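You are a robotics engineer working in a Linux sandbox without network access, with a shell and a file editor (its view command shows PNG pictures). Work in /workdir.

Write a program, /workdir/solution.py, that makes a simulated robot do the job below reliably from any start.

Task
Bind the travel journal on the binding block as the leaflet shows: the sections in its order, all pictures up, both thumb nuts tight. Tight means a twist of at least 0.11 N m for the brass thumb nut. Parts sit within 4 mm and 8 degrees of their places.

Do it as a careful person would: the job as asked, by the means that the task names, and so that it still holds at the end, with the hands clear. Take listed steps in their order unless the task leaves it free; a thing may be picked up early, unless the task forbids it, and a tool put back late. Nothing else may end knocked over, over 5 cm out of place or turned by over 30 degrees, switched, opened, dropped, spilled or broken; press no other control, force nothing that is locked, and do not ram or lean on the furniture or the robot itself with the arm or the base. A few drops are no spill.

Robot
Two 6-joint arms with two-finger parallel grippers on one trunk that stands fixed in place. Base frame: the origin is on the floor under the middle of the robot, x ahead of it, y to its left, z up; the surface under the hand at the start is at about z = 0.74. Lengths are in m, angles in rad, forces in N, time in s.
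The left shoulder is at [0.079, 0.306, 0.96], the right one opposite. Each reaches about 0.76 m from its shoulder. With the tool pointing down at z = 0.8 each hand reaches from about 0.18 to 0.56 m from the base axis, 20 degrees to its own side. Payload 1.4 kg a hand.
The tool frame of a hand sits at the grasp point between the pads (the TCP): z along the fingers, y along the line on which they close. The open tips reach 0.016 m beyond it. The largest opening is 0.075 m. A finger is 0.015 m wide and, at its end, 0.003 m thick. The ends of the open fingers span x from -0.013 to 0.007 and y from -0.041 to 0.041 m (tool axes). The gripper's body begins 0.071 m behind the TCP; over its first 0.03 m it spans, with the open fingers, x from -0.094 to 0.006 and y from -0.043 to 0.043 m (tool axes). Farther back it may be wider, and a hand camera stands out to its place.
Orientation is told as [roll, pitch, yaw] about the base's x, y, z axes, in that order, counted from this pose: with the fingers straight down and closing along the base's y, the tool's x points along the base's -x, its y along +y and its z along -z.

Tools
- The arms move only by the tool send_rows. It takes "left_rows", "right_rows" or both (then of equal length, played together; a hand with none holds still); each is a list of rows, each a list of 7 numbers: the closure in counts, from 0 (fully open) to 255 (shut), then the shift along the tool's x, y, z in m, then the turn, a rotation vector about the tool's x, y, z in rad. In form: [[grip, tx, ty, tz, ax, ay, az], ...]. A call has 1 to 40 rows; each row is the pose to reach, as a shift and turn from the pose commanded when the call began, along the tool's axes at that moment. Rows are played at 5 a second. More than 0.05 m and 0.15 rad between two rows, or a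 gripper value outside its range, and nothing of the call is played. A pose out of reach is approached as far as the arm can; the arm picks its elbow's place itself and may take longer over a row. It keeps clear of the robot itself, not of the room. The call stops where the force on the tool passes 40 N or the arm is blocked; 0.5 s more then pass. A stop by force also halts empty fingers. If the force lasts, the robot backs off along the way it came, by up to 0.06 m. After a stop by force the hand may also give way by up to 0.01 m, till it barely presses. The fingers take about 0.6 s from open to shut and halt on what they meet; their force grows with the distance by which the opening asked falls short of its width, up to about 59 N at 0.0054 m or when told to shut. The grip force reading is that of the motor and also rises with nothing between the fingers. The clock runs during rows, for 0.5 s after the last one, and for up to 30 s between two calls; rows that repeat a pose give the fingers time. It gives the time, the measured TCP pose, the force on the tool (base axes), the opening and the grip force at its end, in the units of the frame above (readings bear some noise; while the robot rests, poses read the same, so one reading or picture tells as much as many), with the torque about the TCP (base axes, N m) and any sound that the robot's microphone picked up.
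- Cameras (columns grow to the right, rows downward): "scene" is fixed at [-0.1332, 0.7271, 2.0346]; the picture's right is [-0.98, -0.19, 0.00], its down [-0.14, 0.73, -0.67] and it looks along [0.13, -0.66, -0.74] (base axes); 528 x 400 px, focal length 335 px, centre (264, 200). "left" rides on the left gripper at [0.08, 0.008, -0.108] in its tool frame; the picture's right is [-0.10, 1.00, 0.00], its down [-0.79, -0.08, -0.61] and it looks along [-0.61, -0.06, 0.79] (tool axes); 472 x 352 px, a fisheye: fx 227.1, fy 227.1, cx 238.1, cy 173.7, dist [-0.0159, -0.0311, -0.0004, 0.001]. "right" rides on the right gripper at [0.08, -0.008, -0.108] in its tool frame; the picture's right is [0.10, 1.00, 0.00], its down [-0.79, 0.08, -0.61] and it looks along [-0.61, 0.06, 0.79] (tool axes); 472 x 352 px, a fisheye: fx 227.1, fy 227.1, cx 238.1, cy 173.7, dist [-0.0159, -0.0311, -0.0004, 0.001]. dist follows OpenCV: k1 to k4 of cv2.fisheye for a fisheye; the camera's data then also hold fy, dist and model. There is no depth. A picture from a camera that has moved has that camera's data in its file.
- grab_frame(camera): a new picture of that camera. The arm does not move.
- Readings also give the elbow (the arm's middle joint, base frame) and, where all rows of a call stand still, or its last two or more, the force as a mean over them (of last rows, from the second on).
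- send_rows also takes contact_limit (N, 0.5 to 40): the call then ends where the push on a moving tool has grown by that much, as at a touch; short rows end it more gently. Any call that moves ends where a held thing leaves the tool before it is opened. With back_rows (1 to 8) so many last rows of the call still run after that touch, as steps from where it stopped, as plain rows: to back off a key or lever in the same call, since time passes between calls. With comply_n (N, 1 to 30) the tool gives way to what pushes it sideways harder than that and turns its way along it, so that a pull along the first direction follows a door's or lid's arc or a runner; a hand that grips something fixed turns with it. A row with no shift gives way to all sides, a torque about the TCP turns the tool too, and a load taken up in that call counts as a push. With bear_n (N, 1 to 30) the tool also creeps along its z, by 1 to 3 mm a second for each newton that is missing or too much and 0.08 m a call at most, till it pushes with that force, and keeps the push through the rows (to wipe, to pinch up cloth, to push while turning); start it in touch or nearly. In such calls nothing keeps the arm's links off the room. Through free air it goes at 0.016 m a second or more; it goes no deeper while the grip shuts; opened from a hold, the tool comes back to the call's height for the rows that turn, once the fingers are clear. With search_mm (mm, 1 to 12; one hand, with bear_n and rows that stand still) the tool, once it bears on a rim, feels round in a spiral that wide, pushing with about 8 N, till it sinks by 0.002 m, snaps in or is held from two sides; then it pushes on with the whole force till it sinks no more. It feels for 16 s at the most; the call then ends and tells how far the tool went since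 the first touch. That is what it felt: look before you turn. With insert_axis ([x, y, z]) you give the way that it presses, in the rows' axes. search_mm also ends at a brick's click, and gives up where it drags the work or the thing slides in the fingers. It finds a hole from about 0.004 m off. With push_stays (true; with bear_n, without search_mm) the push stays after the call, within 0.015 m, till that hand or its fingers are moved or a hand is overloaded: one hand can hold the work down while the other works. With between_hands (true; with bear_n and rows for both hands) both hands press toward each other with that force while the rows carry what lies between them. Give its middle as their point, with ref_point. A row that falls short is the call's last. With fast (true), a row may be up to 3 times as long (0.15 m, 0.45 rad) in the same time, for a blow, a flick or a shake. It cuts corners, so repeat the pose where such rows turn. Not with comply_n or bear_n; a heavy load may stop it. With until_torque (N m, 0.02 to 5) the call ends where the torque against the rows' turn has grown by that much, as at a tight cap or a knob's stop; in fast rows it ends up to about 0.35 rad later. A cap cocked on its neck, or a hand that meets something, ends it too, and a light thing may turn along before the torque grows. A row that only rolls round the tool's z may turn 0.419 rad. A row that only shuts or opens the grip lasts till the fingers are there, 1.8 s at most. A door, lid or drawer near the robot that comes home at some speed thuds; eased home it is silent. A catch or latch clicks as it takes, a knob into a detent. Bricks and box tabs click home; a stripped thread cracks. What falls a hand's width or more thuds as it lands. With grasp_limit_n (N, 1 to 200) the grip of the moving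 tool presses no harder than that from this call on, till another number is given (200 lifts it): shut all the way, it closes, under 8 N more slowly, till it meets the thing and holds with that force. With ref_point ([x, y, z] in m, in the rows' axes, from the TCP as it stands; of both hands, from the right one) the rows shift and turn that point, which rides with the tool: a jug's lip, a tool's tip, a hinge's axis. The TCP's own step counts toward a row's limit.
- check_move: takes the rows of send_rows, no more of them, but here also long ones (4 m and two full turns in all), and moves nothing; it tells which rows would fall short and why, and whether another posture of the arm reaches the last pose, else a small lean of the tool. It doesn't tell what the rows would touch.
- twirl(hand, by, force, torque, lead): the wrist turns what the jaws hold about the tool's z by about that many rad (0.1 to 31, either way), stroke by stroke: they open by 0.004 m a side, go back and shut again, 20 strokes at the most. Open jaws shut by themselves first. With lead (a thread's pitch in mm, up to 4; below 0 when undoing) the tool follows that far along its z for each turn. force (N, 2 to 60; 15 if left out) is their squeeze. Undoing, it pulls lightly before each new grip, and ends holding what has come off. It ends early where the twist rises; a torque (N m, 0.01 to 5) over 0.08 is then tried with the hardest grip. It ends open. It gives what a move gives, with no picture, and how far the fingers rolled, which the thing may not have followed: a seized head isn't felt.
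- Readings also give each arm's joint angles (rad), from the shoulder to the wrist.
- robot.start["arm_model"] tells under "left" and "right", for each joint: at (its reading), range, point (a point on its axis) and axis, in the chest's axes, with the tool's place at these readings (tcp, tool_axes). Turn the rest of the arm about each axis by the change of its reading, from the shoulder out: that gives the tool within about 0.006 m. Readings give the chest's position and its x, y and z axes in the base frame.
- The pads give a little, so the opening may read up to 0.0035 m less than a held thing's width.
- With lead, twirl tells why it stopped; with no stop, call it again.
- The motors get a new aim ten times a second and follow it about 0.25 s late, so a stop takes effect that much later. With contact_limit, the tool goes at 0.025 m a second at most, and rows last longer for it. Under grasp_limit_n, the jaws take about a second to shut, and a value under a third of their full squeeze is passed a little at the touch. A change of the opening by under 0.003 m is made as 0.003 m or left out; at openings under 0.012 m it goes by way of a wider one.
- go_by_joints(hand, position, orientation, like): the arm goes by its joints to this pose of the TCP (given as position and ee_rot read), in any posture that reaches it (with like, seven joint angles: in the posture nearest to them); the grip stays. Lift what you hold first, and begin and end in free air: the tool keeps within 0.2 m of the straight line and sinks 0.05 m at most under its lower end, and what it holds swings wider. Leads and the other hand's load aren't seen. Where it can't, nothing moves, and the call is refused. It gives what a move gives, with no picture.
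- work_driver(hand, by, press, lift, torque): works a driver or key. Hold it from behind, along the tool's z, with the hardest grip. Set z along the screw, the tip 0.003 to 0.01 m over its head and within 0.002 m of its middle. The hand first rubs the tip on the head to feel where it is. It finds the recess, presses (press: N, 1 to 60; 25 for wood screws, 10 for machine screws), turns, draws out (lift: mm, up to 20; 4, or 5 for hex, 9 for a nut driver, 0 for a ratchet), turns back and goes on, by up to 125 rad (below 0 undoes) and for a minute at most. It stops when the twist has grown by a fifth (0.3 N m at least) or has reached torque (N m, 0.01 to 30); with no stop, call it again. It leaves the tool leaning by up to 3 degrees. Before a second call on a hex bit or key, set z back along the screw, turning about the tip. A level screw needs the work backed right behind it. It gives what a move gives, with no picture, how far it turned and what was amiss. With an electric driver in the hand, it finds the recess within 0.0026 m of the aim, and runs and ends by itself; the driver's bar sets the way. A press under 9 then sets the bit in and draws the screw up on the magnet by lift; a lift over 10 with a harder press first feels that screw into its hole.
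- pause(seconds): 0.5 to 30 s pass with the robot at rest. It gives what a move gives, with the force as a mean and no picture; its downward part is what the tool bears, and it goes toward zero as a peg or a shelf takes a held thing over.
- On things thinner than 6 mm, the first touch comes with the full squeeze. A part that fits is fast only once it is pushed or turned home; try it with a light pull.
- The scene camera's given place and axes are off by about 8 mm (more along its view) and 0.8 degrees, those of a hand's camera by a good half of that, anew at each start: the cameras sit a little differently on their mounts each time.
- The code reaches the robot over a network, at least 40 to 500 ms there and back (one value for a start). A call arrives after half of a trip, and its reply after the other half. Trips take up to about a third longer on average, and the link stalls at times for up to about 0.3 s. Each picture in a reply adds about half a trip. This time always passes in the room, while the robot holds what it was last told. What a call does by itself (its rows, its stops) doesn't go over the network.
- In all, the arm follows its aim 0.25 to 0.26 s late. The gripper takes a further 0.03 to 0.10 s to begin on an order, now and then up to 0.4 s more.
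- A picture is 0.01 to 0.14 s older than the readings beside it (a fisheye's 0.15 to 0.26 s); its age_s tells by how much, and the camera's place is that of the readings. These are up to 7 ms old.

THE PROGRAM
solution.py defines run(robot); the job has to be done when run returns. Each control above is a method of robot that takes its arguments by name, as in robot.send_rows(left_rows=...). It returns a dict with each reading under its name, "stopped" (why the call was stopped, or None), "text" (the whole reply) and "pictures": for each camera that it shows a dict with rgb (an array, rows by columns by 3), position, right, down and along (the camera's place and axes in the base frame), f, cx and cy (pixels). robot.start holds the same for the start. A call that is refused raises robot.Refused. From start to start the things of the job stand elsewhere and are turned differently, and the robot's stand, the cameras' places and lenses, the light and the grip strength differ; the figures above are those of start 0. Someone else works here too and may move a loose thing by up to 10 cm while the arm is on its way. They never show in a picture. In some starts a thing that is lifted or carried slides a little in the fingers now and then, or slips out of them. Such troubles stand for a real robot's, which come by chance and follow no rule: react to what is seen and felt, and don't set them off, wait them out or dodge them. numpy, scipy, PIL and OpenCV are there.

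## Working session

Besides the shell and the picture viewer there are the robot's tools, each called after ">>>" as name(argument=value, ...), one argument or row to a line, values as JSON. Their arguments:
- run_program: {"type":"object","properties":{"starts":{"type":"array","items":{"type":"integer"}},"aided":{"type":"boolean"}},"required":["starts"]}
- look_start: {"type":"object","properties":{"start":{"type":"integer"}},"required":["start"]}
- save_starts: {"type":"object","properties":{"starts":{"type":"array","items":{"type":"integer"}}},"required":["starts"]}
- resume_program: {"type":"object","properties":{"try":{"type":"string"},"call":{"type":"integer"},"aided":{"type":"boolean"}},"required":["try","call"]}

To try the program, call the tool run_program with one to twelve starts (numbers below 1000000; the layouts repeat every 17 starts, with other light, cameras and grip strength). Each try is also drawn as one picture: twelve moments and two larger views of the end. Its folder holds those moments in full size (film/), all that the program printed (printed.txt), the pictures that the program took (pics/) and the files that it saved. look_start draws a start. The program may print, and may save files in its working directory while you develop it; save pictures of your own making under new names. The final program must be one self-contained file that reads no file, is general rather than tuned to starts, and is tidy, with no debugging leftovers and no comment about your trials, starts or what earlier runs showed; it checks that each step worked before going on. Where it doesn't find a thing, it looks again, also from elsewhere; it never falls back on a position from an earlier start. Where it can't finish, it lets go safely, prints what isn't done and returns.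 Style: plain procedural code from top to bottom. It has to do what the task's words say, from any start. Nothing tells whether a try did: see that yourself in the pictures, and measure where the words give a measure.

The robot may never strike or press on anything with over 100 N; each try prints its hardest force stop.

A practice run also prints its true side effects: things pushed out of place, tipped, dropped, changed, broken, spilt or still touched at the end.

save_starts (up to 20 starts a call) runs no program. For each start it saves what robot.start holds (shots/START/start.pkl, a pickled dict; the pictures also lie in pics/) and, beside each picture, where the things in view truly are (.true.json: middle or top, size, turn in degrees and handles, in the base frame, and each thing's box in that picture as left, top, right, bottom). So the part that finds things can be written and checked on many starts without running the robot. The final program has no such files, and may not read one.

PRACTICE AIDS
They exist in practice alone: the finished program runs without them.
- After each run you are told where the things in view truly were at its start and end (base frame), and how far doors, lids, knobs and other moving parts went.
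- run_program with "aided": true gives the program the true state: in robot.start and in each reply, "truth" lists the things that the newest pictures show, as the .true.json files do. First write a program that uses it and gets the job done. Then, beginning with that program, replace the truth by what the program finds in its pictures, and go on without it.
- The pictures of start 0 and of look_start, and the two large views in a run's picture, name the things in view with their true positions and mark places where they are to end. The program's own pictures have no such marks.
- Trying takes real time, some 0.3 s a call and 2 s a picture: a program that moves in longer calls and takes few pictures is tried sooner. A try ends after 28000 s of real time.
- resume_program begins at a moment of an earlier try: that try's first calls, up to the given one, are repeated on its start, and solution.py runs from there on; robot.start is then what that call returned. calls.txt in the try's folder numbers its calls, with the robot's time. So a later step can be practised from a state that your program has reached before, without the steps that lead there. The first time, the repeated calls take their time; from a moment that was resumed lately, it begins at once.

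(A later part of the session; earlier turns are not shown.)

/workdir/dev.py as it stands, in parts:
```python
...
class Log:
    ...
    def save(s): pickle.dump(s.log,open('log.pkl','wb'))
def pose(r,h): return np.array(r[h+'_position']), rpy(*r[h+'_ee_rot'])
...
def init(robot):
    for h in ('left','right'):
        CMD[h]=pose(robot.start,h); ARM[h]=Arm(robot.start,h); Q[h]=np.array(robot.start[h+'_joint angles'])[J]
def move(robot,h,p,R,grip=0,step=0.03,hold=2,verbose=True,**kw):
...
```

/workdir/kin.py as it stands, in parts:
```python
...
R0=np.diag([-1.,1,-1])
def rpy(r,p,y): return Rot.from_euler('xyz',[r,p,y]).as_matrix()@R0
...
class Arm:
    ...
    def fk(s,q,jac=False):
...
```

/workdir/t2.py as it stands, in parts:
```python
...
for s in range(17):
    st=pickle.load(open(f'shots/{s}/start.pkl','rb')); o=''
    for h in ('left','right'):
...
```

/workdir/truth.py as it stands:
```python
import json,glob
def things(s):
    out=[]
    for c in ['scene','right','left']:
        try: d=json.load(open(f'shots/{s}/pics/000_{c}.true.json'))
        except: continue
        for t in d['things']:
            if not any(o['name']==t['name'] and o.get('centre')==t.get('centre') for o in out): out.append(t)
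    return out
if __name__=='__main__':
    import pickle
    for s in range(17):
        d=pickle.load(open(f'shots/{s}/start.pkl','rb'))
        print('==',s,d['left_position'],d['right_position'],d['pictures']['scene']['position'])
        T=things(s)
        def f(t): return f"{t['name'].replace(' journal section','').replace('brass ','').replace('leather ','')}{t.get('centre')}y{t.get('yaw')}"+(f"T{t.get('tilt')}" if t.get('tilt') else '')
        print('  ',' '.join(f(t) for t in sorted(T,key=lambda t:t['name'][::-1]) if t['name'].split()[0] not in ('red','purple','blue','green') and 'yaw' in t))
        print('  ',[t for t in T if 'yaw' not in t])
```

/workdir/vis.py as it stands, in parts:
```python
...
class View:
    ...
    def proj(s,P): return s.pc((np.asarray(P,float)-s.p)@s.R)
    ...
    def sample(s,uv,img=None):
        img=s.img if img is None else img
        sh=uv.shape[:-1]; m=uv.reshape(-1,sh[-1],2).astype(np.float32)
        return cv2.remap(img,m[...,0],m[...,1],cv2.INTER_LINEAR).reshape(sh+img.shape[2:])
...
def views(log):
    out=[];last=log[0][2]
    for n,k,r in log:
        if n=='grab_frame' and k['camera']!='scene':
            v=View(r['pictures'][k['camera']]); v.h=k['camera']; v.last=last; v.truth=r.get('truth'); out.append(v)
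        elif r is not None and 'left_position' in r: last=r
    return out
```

View /workdir/v/a.png

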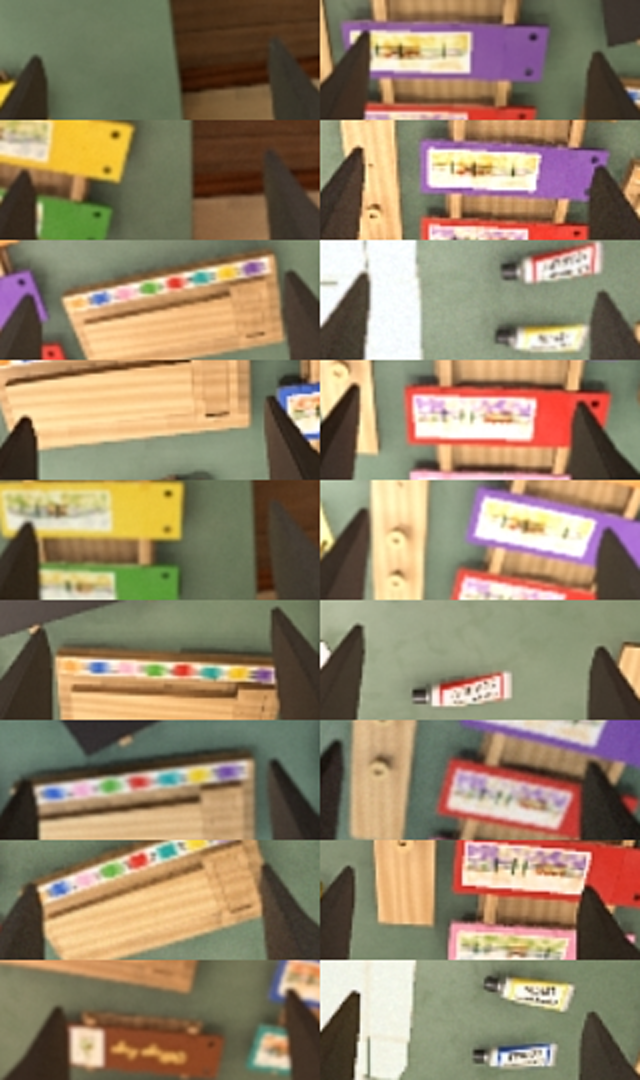

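```bash
cd /workdir; cat > t3.py <<'E'
from vis import *
from dev import pose
np.set_printoptions(linewidth=200,suppress=True,precision=4)
for s in (0,3,8,12):
    st=pickle.load(open(f'shots/{s}/start.pkl','rb'))
    for h in ('left','right'):
        a=Arm(st,h); q=np.array([0,0,np.pi/2,np.pi/2,np.pi/2,0]); p,R,Jm,P=a.fk(q,True)
        if s in (0,): print(h,P,Jm[3:].T,R)
        print(s,h,p,Rot.from_matrix(R@R0.T).as_rotvec(),P[1],P[2],P[3])
log=pickle.load(open('runs/005_start6/log.pkl','rb'))
for h in ('left','right'):
    a=Arm(log[0][2],h); E=[]
    for n,k,r in log:
        if r and 'left_position' in r:
            p,R=a.fk(np.array(r[h+'_joint angles'])[J]); pm,Rm=pose(r,h); E.append(np.r_[p-pm,Rot.from_matrix(R@Rm.T).as_rotvec()])
    print(h,np.mean(E,0),np.std(E,0),np.abs(E).max(0))
V=views(log)
ims=[V[i].rgb[120:352,70:410] for i in (0,1,2)]
print([V[i].last['right_opening'] for i in (0,1,2)])
im=np.vstack([ims[0],ims[2]])
im=(255*(im/255.)**0.6).astype(np.uint8)
im=cv2.resize(im[...,::-1],None,fx=3,fy=3,interpolation=cv2.INTER_CUBIC)
for x in range(80,410,20): cv2.putText(im,str(x),((x-70)*3-10,12),0,0.4,(0,0,255),1); cv2.line(im,((x-70)*3+1,14),((x-70)*3+1,22),(0,0,255))
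for k in (0,1):
  for y in range(140,352,20): cv2.putText(im,str(y),(0,(y-120+232*k)*3+5),0,0.4,(0,0,255),1)
cv2.imwrite('v/a.png',im)
E
python3 t3.py
```

```text
left [[0.0601 0.3001 0.919 ]
 [0.0801 0.3001 0.9599]
 [0.0801 0.3    1.224 ]
 [0.3251 0.3    1.2839]
 [0.3646 0.3001 1.2099]
 [0.3251 0.3001 1.1746]] [[ 0.      0.     -1.    ]
 [ 0.      1.      0.    ]
 [ 0.      1.     -0.    ]
 [ 0.      1.     -0.    ]
 [ 1.      0.     -0.0001]
 [ 0.0001 -0.0001  1.    ]] [[-1.      0.0001 -0.0001]
 [ 0.0001  1.      0.0001]
 [ 0.0001  0.0001 -1.    ]]
0 left [0.2811 0.3001 1.0436] [ 0.0001  0.0001 -0.0001] [0.0801 0.3001 0.9599] [0.0801 0.3    1.224 ] [0.3251 0.3    1.2839]
right [[ 0.0601 -0.2999  0.919 ]
 [ 0.0801 -0.2999  0.9599]
 [ 0.08   -0.2999  1.2239]
 [ 0.3251 -0.2999  1.284 ]
 [ 0.3646 -0.2999  1.2099]
 [ 0.3251 -0.2999  1.1747]] [[ 0.      0.      1.    ]
 [ 0.      1.      0.    ]
 [ 0.      1.      0.    ]
 [ 0.      1.     -0.    ]
 [-1.      0.     -0.0001]
 [ 0.0001  0.0001 -1.    ]] [[-1.      0.      0.0001]
 [ 0.      1.      0.0001]
 [-0.0001  0.0001 -1.    ]]
0 right [ 0.2811 -0.2999  1.0437] [ 0.0001 -0.0001 -0.    ] [ 0.0801 -0.2999  0.9599] [ 0.08   -0.2999  1.2239] [ 0.3251 -0.2999  1.284 ]
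3 left [0.2809 0.3    1.0438] [-0.0001  0.0002  0.    ] [0.0798 0.3    0.9601] [0.0799 0.2999 1.2241] [0.3249 0.2999 1.2841]
3 right [ 0.2809 -0.3     1.0438] [ 0.     -0.0001 -0.0001] [ 0.0799 -0.3     0.9601] [ 0.0799 -0.2999  1.2241] [ 0.3249 -0.3     1.2841]
8 left [0.2808 0.3001 1.0436] [ 0.0001  0.     -0.0002] [0.0797 0.3    0.9599] [0.0798 0.2999 1.2239] [0.3248 0.2999 1.2839]
8 right [ 0.2808 -0.3     1.0436] [ 0.      0.0001 -0.    ] [ 0.0798 -0.3     0.9599] [ 0.0798 -0.3     1.2239] [ 0.3248 -0.3     1.2839]
12 left [0.2811 0.2999 1.0436] [0.0001 0.0002 0.    ] [0.0801 0.2999 0.9599] [0.0801 0.2998 1.2239] [0.3251 0.2999 1.2838]
12 right [ 0.2811 -0.3001  1.0436] [ 0.     -0.0001  0.    ] [ 0.0801 -0.3001  0.9599] [ 0.0801 -0.3001  1.2239] [ 0.3251 -0.3     1.2839]
left [ 0.      0.      0.0001  0.     -0.0001 -0.0004] [0.0002 0.0003 0.0002 0.0008 0.001  0.0012] [0.0004 0.0006 0.0004 0.0022 0.002  0.0021]
right [ 0.      0.0001  0.0001 -0.0002 -0.0001  0.0001] [0.0002 0.0002 0.0002 0.0008 0.0011 0.0009] [0.0006 0.0006 0.0005 0.0018 0.0022 0.0021]
[0.0749, 0.0371, 0.0]
```

View /workdir/v/a.png

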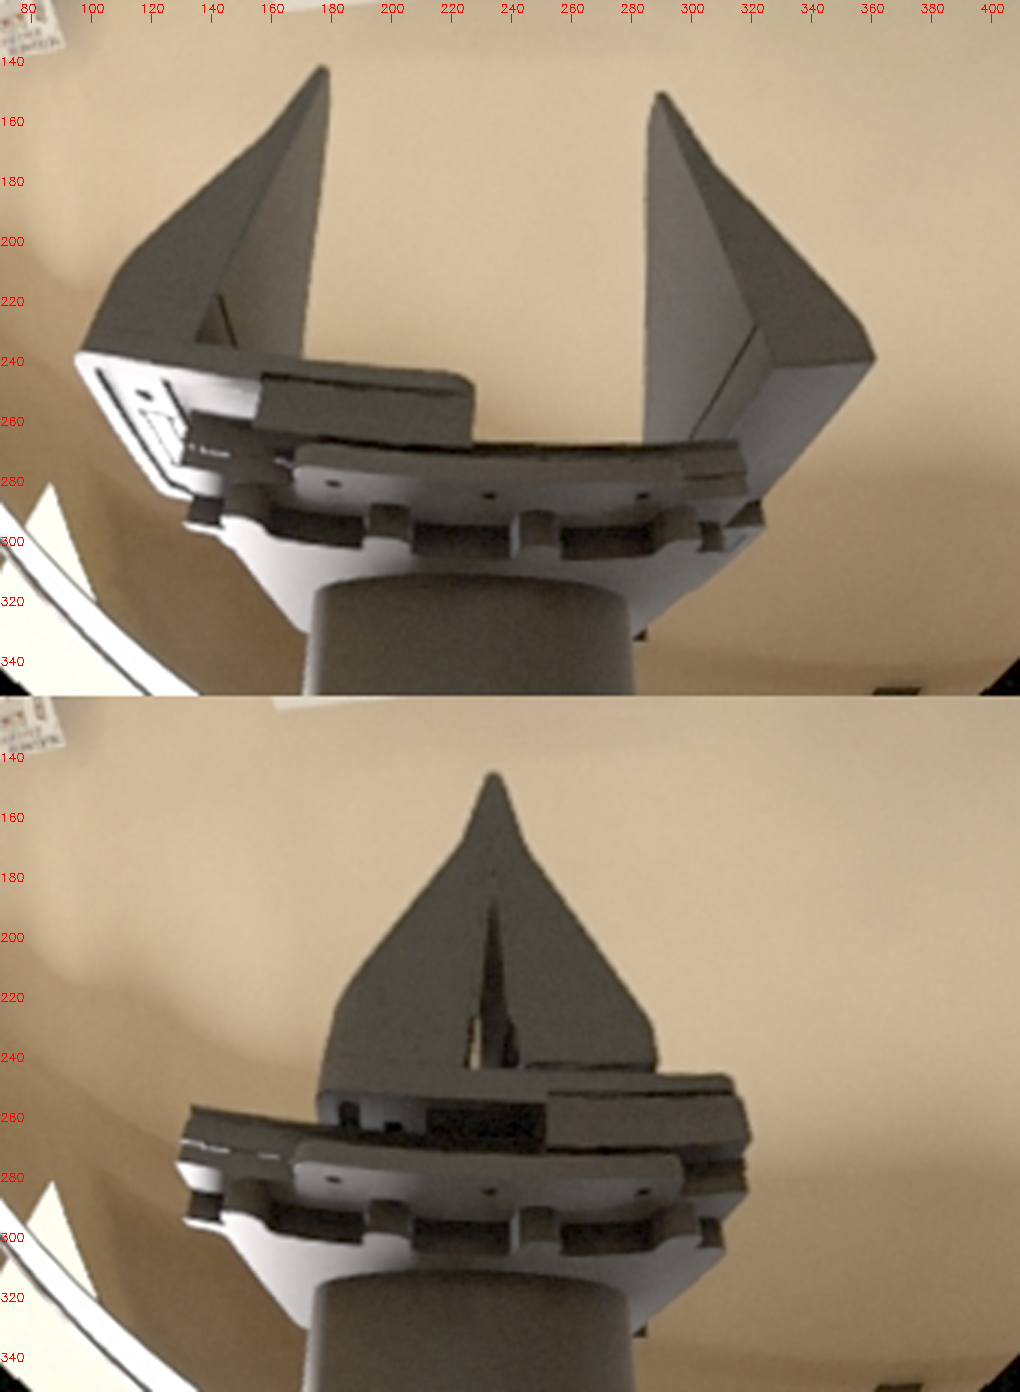

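```bash
cd /workdir; cat > crop.py <<'E'
import cv2,numpy as np
def crops(items,out,cols,sc,flip=True,gamma=1):
    ims=[]
    for im,(x,y,w,h) in items:
        if isinstance(im,str): im=cv2.imread(im)
        else: im=im[...,::-1]
        im=im[y:y+h,x:x+w]
        if flip: im=im[::-1,::-1]
        im=(255*(im/255.)**gamma).astype(np.uint8)
        ims.append(cv2.resize(im,None,fx=sc,fy=sc,interpolation=cv2.INTER_CUBIC))
    H=max(i.shape[0] for i in ims); W=max(i.shape[1] for i in ims)
    ims=[cv2.copyMakeBorder(i,0,H-i.shape[0]+2,0,W-i.shape[1]+2,0) for i in ims]
    while len(ims)%cols: ims.append(np.zeros_like(ims[0]))
    cv2.imwrite(out,np.vstack([np.hstack(ims[i:i+cols]) for i in range(0,len(ims),cols)]))
E
python3 -c "
from crop import *
d='runs/004_start0/pics/'
crops([(d+'120_right.png',(195,70,100,90)),(d+'120_right.png',(190,0,100,90)),(d+'115_right.png',(205,25,100,90)),(d+'111_right.png',(190,100,100,90)),(d+'131_left.png',(170,80,110,90)),(d+'128_left.png',(120,30,110,100))],'v/a.png',3,5)
"
```

```text
(no output)
```

View /workdir/v/a.png

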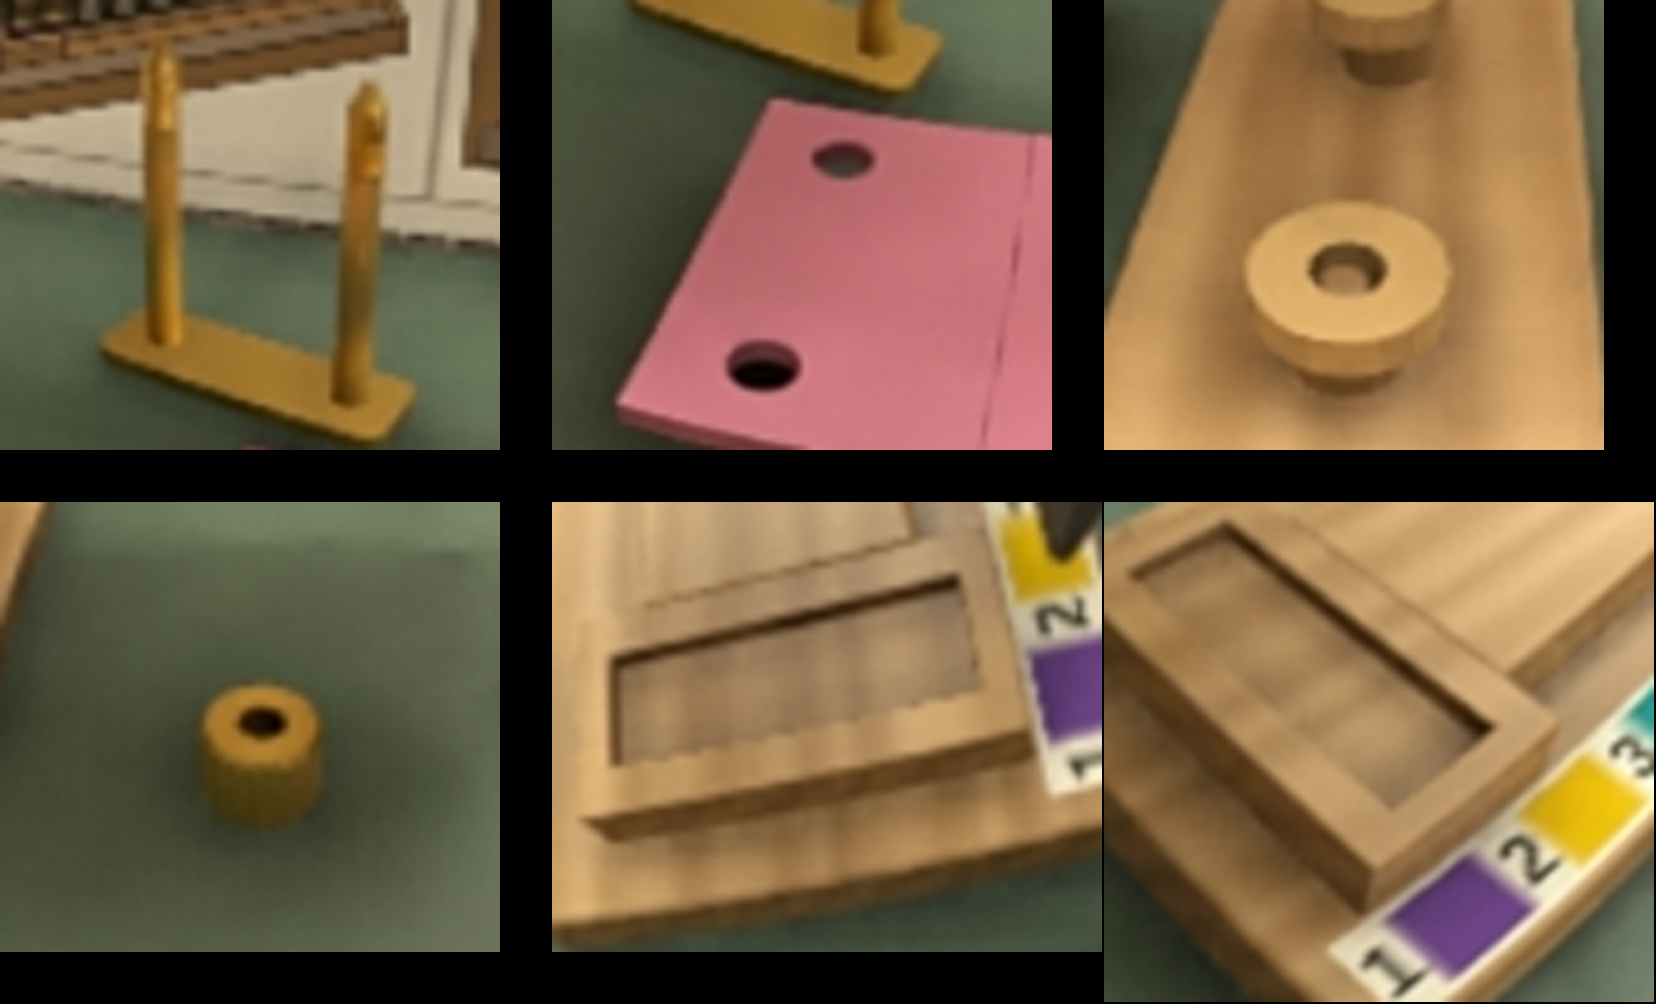

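```bash
mkdir -p /workdir/src; cd /workdir
cat > src/10_geometry.py <<'E'
"""Bind the travel journal: post bar, back cover, sections, front cover, washers, thumb nuts."""
from types import SimpleNamespace as Record

import cv2
import numpy as np
from scipy.spatial.transform import Rotation

# ---------------------------------------------------------------- poses and arm kinematics

HANDS = ("left", "right")
SIDE = {"left": 1.0, "right": -1.0}
TOOL_DOWN = np.diag([-1.0, 1.0, -1.0])
UP = np.array([0.0, 0.0, 1.0])

# Joint angles are kept in the right arm's sense; the left arm reads three of them negated.
JOINT_SIGNS = {"left": np.array([-1.0, 1, 1, 1, 1, -1]), "right": np.ones(6)}
SHOULDER_X, SHOULDER_Y, SHOULDER_Z, SHOULDER_OUT = 0.06, 0.3, 0.96, 0.02
UPPER_ARM, FOREARM, FOREARM_RISE, WRIST_DROP = 0.264, 0.245, 0.06, 0.074
WRIST_TO_TCP = np.array([0.044, 0.0, 0.1662])


def unit(v):
    v = np.asarray(v, float)
    return v / (np.linalg.norm(v, axis=-1, keepdims=True) + 1e-12)


def wrap(angle):
    return (angle + np.pi) % (2 * np.pi) - np.pi


def turn(w):
    """Rotation matrix of a rotation vector."""
    return cv2.Rodrigues(np.array(w, float))[0]


def turn_of(R):
    """Rotation vector of a rotation matrix."""
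    return Rotation.from_matrix(R).as_rotvec()


def pose(p=(0, 0, 0), R=None):
    T = np.eye(4)
    T[:3, 3] = p
    if R is not None:
        T[:3, :3] = R
    return T


def flat_pose(x, y, z, yaw):
    return pose((x, y, z), turn((0, 0, yaw)))


def yaw_of(T):
    return np.arctan2(T[1, 0], T[0, 0])


def inverse(T):
    return pose(-T[:3, :3].T @ T[:3, 3], T[:3, :3].T)


def apply(T, points):
    return np.asarray(points, float) @ T[:3, :3].T + T[:3, 3]


def shifted(T, d):
    """The pose moved by d in the base frame."""
    return pose(T[:3, 3] + np.asarray(d, float), T[:3, :3])


def nudged(T, d):
    """The pose moved by d[:3] and turned by d[3:] about its own origin, in the outer frame's axes."""
    return pose(T[:3, 3] + d[:3], turn(d[3:]) @ T[:3, :3])


def difference(A, B):
    """The six numbers by which nudged() takes B to A."""
    return np.r_[A[:3, 3] - B[:3, 3], turn_of(A[:3, :3] @ B[:3, :3].T)]


def chain(hand, q):
    """Tool pose, and each joint's axis and a point on it."""
    R = turn((0, 0, q[0]))
    base = np.array([SHOULDER_X, SIDE[hand] * SHOULDER_Y, SHOULDER_Z])
    across = R[:, 1]
    shoulder = base + R[:, 0] * SHOULDER_OUT
    R = R @ turn((0, q[1], 0))
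    elbow = shoulder + R[:, 2] * UPPER_ARM
    R = R @ turn((0, q[2] - np.pi / 2, 0))
    wrist = elbow + R @ (FOREARM, 0, FOREARM_RISE)
    R = R @ turn((0, q[3] - np.pi / 2, 0))
    centre = wrist - R[:, 2] * WRIST_DROP
    swing = -R[:, 0]
    R = R @ turn((np.pi / 2 - q[4], 0, 0)) @ turn((0, 0, -q[5])) @ TOOL_DOWN
    axes = np.array([UP, across, across, across, swing, R[:, 2]])
    points = np.array([base, shoulder, elbow, wrist, centre, centre])
    return pose(centre + R @ WRIST_TO_TCP, R), axes, points


def forward(hand, q):
    return chain(hand, q)[0]


def jacobian(hand, q):
    T, axes, points = chain(hand, q)
    return np.vstack([np.cross(axes, T[:3, 3] - points).T, axes.T])


def joints_for(hand, T):
    """Elbow-up joint angles for a tool pose; an elbow angle below zero means it is too far."""
    centre = T[:3, 3] - T[:3, :3] @ WRIST_TO_TCP - (SHOULDER_X, SIDE[hand] * SHOULDER_Y, SHOULDER_Z)
    q1 = np.arctan2(centre[1], centre[0])
    local = turn((0, 0, -q1)) @ T[:3, :3] @ TOOL_DOWN
    pitch = np.arctan2(local[0, 2], local[2, 2])
    swing = np.arcsin(np.clip(-local[1, 2], -1, 1))
    rest = turn((-swing, 0, 0)) @ turn((0, -pitch, 0)) @ local
    out = np.hypot(centre[0], centre[1]) - SHOULDER_OUT + WRIST_DROP * np.sin(pitch)
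    up = centre[2] + WRIST_DROP * np.cos(pitch)
    fore, span = np.hypot(FOREARM, FOREARM_RISE), np.hypot(out, up)
    cosine = (span ** 2 - UPPER_ARM ** 2 - fore ** 2) / (2 * UPPER_ARM * fore)
    bend = np.arccos(np.clip(cosine, -1, 1))
    q2 = np.arctan2(out, up) - np.arctan2(fore * np.sin(bend), UPPER_ARM + fore * np.cos(bend))
    q3 = bend + np.arctan2(FOREARM_RISE, FOREARM) - 10 * max(cosine - 1, 0)
    return np.array([q1, q2, q3, wrap(pitch - q2 - q3 + np.pi), np.pi / 2 - swing,
                     -np.arctan2(rest[1, 0], rest[0, 0])])


def read_pose(reply, hand):
    angles = Rotation.from_euler("xyz", reply[hand + "_ee_rot"])
    return pose(reply[hand + "_position"], angles.as_matrix() @ TOOL_DOWN)
E
cat > t4.py <<'E'
exec(open('src/10_geometry.py').read())
import pickle
np.set_printoptions(linewidth=200,suppress=True,precision=4)
log=pickle.load(open('runs/005_start6/log.pkl','rb'))
for h in HANDS:
    E=[];D=[]
    for n,k,r in log:
        if r and 'left_position' in r:
            qr=np.array(r[h+'_joint angles'])[[0,1,3,4,5,6]]
            T=read_pose(r,h); q=joints_for(h,T); E.append(difference(forward(h,q),T)); D.append(np.r_[q,qr])
    D=np.array(D); print(np.abs(E).max(0)); print(D[[3,12,20,30]])
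E
python3 t4.py
```

```text
[0. 0. 0. 0. 0. 0.]
[[ 0.3975  0.123   1.696   1.3127  1.5651  0.3905 -0.398   0.124   1.695   1.312   1.578  -0.389 ]
 [ 0.3976  0.1253  1.6919  1.3127  1.5659  0.3926 -0.396   0.126   1.691   1.314   1.576  -0.391 ]
 [ 0.1905  0.1035  1.3096  0.7671  1.3208 -0.1663 -0.19    0.105   1.307   0.768   1.82    0.166 ]
 [-0.2438  0.1918  2.286   0.6815  1.5658  1.3321  0.244   0.192   2.286   0.681   1.576  -1.332 ]]
[0. 0. 0. 0. 0. 0.]
[[-0.1944  0.0992  1.3207  0.7551  1.8217  0.1618 -0.194   0.099   1.321   0.756   1.822   0.162 ]
 [ 0.285   0.5762  1.742   0.8511  1.5662  1.84    0.284   0.578   1.74    0.853   1.567   1.84  ]
 [-0.4018  0.15    1.6927  1.3201  1.5796 -0.3947 -0.4     0.15    1.691   1.321   1.581  -0.393 ]
 [-0.4008  0.1479  1.6832  1.3223  1.579  -0.3958 -0.4     0.148   1.684   1.321   1.58   -0.394 ]]
```

```bash
cd /workdir; cat > t5.py <<'E'
from vis import *
from truth import things
np.set_printoptions(linewidth=220,suppress=True,precision=2)
names=['purple','yellow','teal','red','green','pink','blue','orange','brown','black']
rows={n:[] for n in names+['table']}; sw=[]
for s in range(17):
    st=pickle.load(open(f'shots/{s}/start.pkl','rb')); T=things(s)
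    for h in ('left','right'):
        v=View(st['pictures'][h])
        c=v.p
        X,Y=np.meshgrid(np.linspace(0.33,0.72,60),np.linspace(-0.3,0.3,90)+np.clip(c[1],-0.3,0.2))
        uv=v.proj(np.stack([X,Y,X*0+.74],-1)); ok=(uv[...,1]<235)&(uv[...,1]>3)&(np.linalg.norm(uv-v.c,axis=-1)<225)
        col=v.sample(uv)[ok]; col=col[(col[:,1]>col[:,0]*0.97)&(col.sum(1)>150)&(col.max(1)<200)]
        tab=np.median(col,0); rows['table'].append(tab); line=[tab]
        for n in names:
            t=[t for t in T if t['name'].startswith(n) and ('section' in t['name'] or 'cover' in t['name'])][0]; a=np.radians(t['yaw'])
            P=np.array(t['centre'])+np.array([[(u*np.cos(a)-w*np.sin(a),u*np.sin(a)+w*np.cos(a),0) for u in np.linspace(-0.062,-0.045,4)] for w in np.linspace(-0.008,0.008,4)])
            uv=v.proj(P); m=uv.mean((0,1))
            if 5<m[1]<140 and np.linalg.norm(m-v.c)<205:
                c=np.median(v.sample(uv).reshape(-1,3),0); rows[n].append(c/tab); line.append(c)
            else: line.append(np.zeros(3))
        sw.append(line)
for n in rows:
    a=np.array(rows[n]); print(n,len(a),np.median(a,0),np.percentile(a,10,0),np.percentile(a,90,0))
sw=np.array(sw).transpose(1,0,2); sw2=sw/sw[0:1]*np.array([95,110,85])
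cv2.imwrite('v/a.png',cv2.resize(np.vstack([sw,sw2]).clip(0,255).astype(np.uint8)[...,::-1],None,fx=24,fy=20,interpolation=cv2.INTER_NEAREST))
E
python3 t5.py
```

```text
purple 9 [1.05 0.59 1.42] [0.97 0.54 1.32] [1.48 0.87 1.83]
yellow 14 [2.08 1.44 0.44] [1.98 1.36 0.26] [2.15 1.6  0.59]
numpy/_core/fromnumeric.py:3860: RuntimeWarning: Mean of empty slice.
  return _methods._mean(a, axis=axis, dtype=dtype,
numpy/_core/_methods.py:144: RuntimeWarning: invalid value encountered in scalar divide
  ret = ret.dtype.type(ret / rcount)
Traceback (most recent call last):
  File "/workdir/t5.py", line 24, in <module>
    a=np.array(rows[n]); print(n,len(a),np.median(a,0),np.percentile(a,10,0),np.percentile(a,90,0))
                                                       ~~~~~~~~~~~~~^^^^^^^^
IndexError: index -1 is out of bounds for axis 0 with size 0
```

View /workdir/v/a.png

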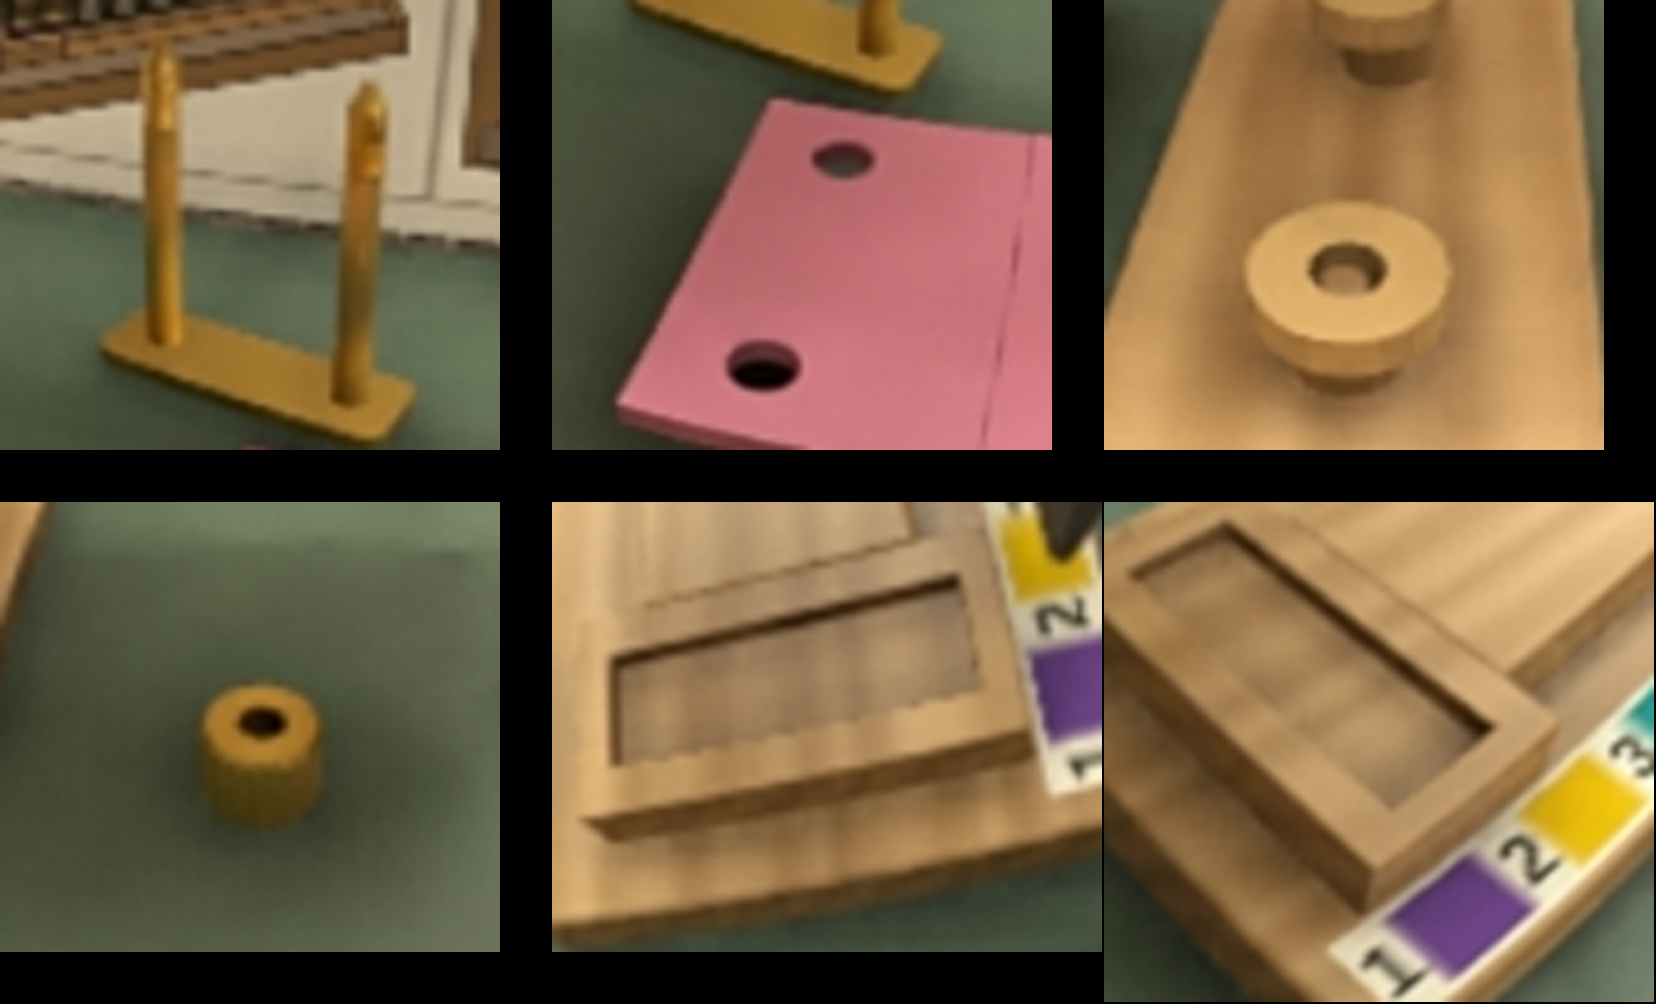

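```bash
cd /workdir; cat > t6.py <<'E'
exec(open('src/10_geometry.py').read())
from truth import things
import itertools
LO=np.array([-2.5,-1.4,0.55,-1.45,0.2,-2.0]);HI=np.array([2.5,2.0,2.9,1.49,2.9,2.0])
def ok(h,T):
    q=joints_for(h,T); return np.all(q>LO) and np.all(q<HI)
def grasp(side,u,a,b):
    R=turn((b,0,0))@turn((0,0,0 if side>0 else np.pi))@turn((0,-a,0))@TOOL_DOWN   # side>0: camera at the hole end
    return pose(np.array([u,0,-0.002])-R[:,2]*0.012,R)
names=['black','purple','yellow','teal','red','green','pink','blue','orange','brown']
for s in range(17):
    T={t['name'].split()[0]+('' if 'paint' not in t['name'] else 'x'):t for t in things(s) if 'yaw' in t}
    b=T['binding']; B=flat_pose(*b['centre'][:2],0.77,np.radians(b['yaw'])); out=[]
    for k,n in enumerate(names):
        t=T[n]; P=flat_pose(*t['centre'][:2],0.758,np.radians(t['yaw'])); D=shifted(B,(0,0,0.004*(k+1)))
        best=None
        for sh in np.arange(0,0.25,0.01):
          Ps=shifted(P,-P[:3,1]*sh*np.sign(P[0,1]))
          for h,side,u,a,bb in itertools.product(HANDS,(1,-1),(-0.045,-0.02,0.01),np.radians([0,15,-15,30,-30]),np.radians([0,8,-8])):
            if a>0.3 and 0: continue
            G=grasp(side,u,a,bb)
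            c=abs(a)+abs(bb)*4+(u+0.045)*5+0.1*(side<0)
            if best and c>=best[0]: continue
            if ok(h,Ps@G) and ok(h,shifted(Ps@G,(0,0,0.03))) and ok(h,D@G) and ok(h,shifted(pose(B[:3,3],B[:3,:3])@G,(0,0,0.07))): best=(c,h[0].upper(),side,u,a,bb)
          if best: break
        out.append(f"{n[:3]}:"+(f"{best[1]}{'+' if best[2]>0 else '-'}{best[3]*1e3:.0f}/{np.degrees(best[4]):.0f}/{np.degrees(best[5]):.0f}"+(f"[{sh*100:.0f}]" if sh else '') if best else 'NONE'))
    print(s,' '.join(out))
E
python3 t6.py
cat > solution.py <<'E'
import sys; sys.path.insert(0,'/workdir')
from dev import *
def run(robot):
    robot=Log(robot); init(robot)
    for h,sg in (('right',-1),('left',1)):
        move(robot,h,[0.28,0.38*sg,0.97],rpy(0,0,0),verbose=False)
    for h,sg in (('right',-1),('left',1)):
        for p,e in [([0.27,0.34*sg,0.95],(0,0,0)),([0.25,0.06*sg,0.95],(0,0,0)),([0.42,0.08*sg,0.93],(0,-0.1,0)),([0.50,0.1*sg,0.98],(0,-0.7,0)),([0.48,0.32*sg,0.93],(0,-0.1,0)),([0.45,0.35*sg,1.15],(0,-1.1,0.6*sg))]:
            if move(robot,h,p,rpy(*e),verbose=False): robot.grab_frame(camera=h)
        move(robot,h,[0.45,0.35*sg,1.15],rpy(0,-1.1,0.6*sg),grip=170,hold=5,verbose=False); robot.grab_frame(camera=h)
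        move(robot,h,[0.25,0.45*sg,0.98],rpy(0,0,0),verbose=False)
    robot.save()
E
```

```text
0 bla:L+-45/30/0 pur:R+10/-15/0 yel:L--45/-15/0 tea:L--45/-15/8[11] red:R+10/-15/0 gre:L--45/-15/0 pin:R--20/15/8 blu:L--45/-15/8[2] ora:L+-45/30/0 bro:R-10/30/8[5]
1 bla:L+-45/0/0 pur:R--45/15/0 yel:L+-45/0/0 tea:L+-45/0/0 red:R--45/15/0 gre:L+-45/0/0 pin:R--45/15/0 blu:L+-45/0/0 ora:L+-45/15/0 bro:L--45/-15/0
2 bla:L+-45/15/0 pur:R--20/30/0 yel:L--45/0/0 tea:L+-20/0/8[3] red:R--20/30/0 gre:L--45/0/0 pin:R--45/30/8[2] blu:L--20/0/0 ora:L+-45/30/0 bro:L+-45/30/8[1]
3 bla:L+-45/0/0 pur:L+-45/15/0 yel:L--45/0/0 tea:L+-45/-15/0 red:L+-45/30/0 gre:L+-45/0/0 pin:R--45/30/0 blu:L+-45/0/0 ora:L+-45/0/0 bro:L--45/0/8[3]
4 bla:L+-45/0/0 pur:L+-45/0/0 yel:L--45/0/0 tea:L+-45/-30/0 red:L+-45/15/0 gre:L--45/0/0 pin:L--45/-30/0 blu:L+-45/0/0 ora:L+-45/0/0 bro:L--45/-15/0
5 bla:L+-45/0/0 pur:R--45/0/0 yel:L+-45/0/0 tea:L+-45/0/0 red:R--45/0/0 gre:L+-45/0/0 pin:R--45/0/0 blu:L+-45/0/0 ora:L+-45/0/0 bro:L+-45/15/0
6 bla:L+-45/0/0 pur:L+-45/15/0 yel:L+-45/0/0 tea:L+-45/0/0 red:R--20/15/0 gre:L+-45/0/0 pin:R--45/30/0 blu:L+-45/0/0 ora:L+-45/0/0 bro:L+-45/15/0
7 bla:L+-45/15/0 pur:R--20/30/0 yel:L--45/0/0 tea:L--45/0/8[1] red:R--20/30/0 gre:L--45/0/0 pin:R--45/30/8 blu:L--45/0/0 ora:L+-45/15/0 bro:R-10/30/8[8]
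8 bla:L+-45/0/0 pur:L+-45/30/0 yel:L+-45/0/0 tea:L+-45/-15/8[2] red:R-10/30/8 gre:L+-45/0/0 pin:R-10/30/8[2] blu:L+-45/0/0 ora:L+-45/15/0 bro:L--45/-15/8
9 bla:L+-45/0/0 pur:L+-45/0/0 yel:L+-45/0/0 tea:L+-45/0/8 red:L--45/-15/0 gre:L+-45/0/0 pin:L--45/-30/8[1] blu:L+-45/0/0 ora:L+-45/0/0 bro:L--45/0/8
10 bla:L+-45/0/0 pur:L+-45/30/0 yel:L+-45/0/0 tea:L--45/15/8[2] red:R-10/30/8 gre:L+-45/0/0 pin:R-10/30/8[2] blu:L+-45/0/0 ora:L+-45/15/0 bro:L--45/-30/8[1]
11 bla:L--45/-15/0 pur:NONE yel:L--45/0/0 tea:L--45/0/0 red:R+-20/0/-8 gre:L--45/0/0 pin:R+-45/0/0 blu:L--45/0/0 ora:NONE bro:L--45/-15/-8
12 bla:L+-45/0/0 pur:L+-45/15/0 yel:L+-45/0/0 tea:L+-45/0/8 red:L+-45/30/0 gre:L+-45/0/0 pin:R--20/30/8 blu:L+-45/0/0 ora:L+-45/0/0 bro:L+-45/0/8
13 bla:L+-45/0/0 pur:L+-45/30/0 yel:L+-45/0/0 tea:L+-45/0/8[2] red:R-10/30/8 gre:L+-45/0/0 pin:R-10/30/8[3] blu:L+-45/0/0 ora:L+-45/15/0 bro:L--45/-15/8[5]
14 bla:L+-45/0/0 pur:R--20/0/0 yel:L+-45/0/0 tea:L+-45/0/0 red:R--20/0/0 gre:L+-45/0/0 pin:R--20/0/0 blu:L+-45/0/0 ora:R--20/0/0 bro:L+-45/30/0
15 bla:L--45/0/0 pur:R-10/30/0 yel:L--45/0/0 tea:L+10/30/8 red:R-10/30/0 gre:L--45/0/0 pin:R--45/30/8[3] blu:L--45/0/0 ora:L+-45/30/0 bro:L--45/-30/8[6]
16 bla:L+-45/0/0 pur:L+-45/0/0 yel:L--45/0/0 tea:L+-45/0/0 red:L+-45/0/0 gre:L--45/0/0 pin:L--45/-30/0 blu:L--45/0/0 ora:L+-45/0/0 bro:L+-45/0/0
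```

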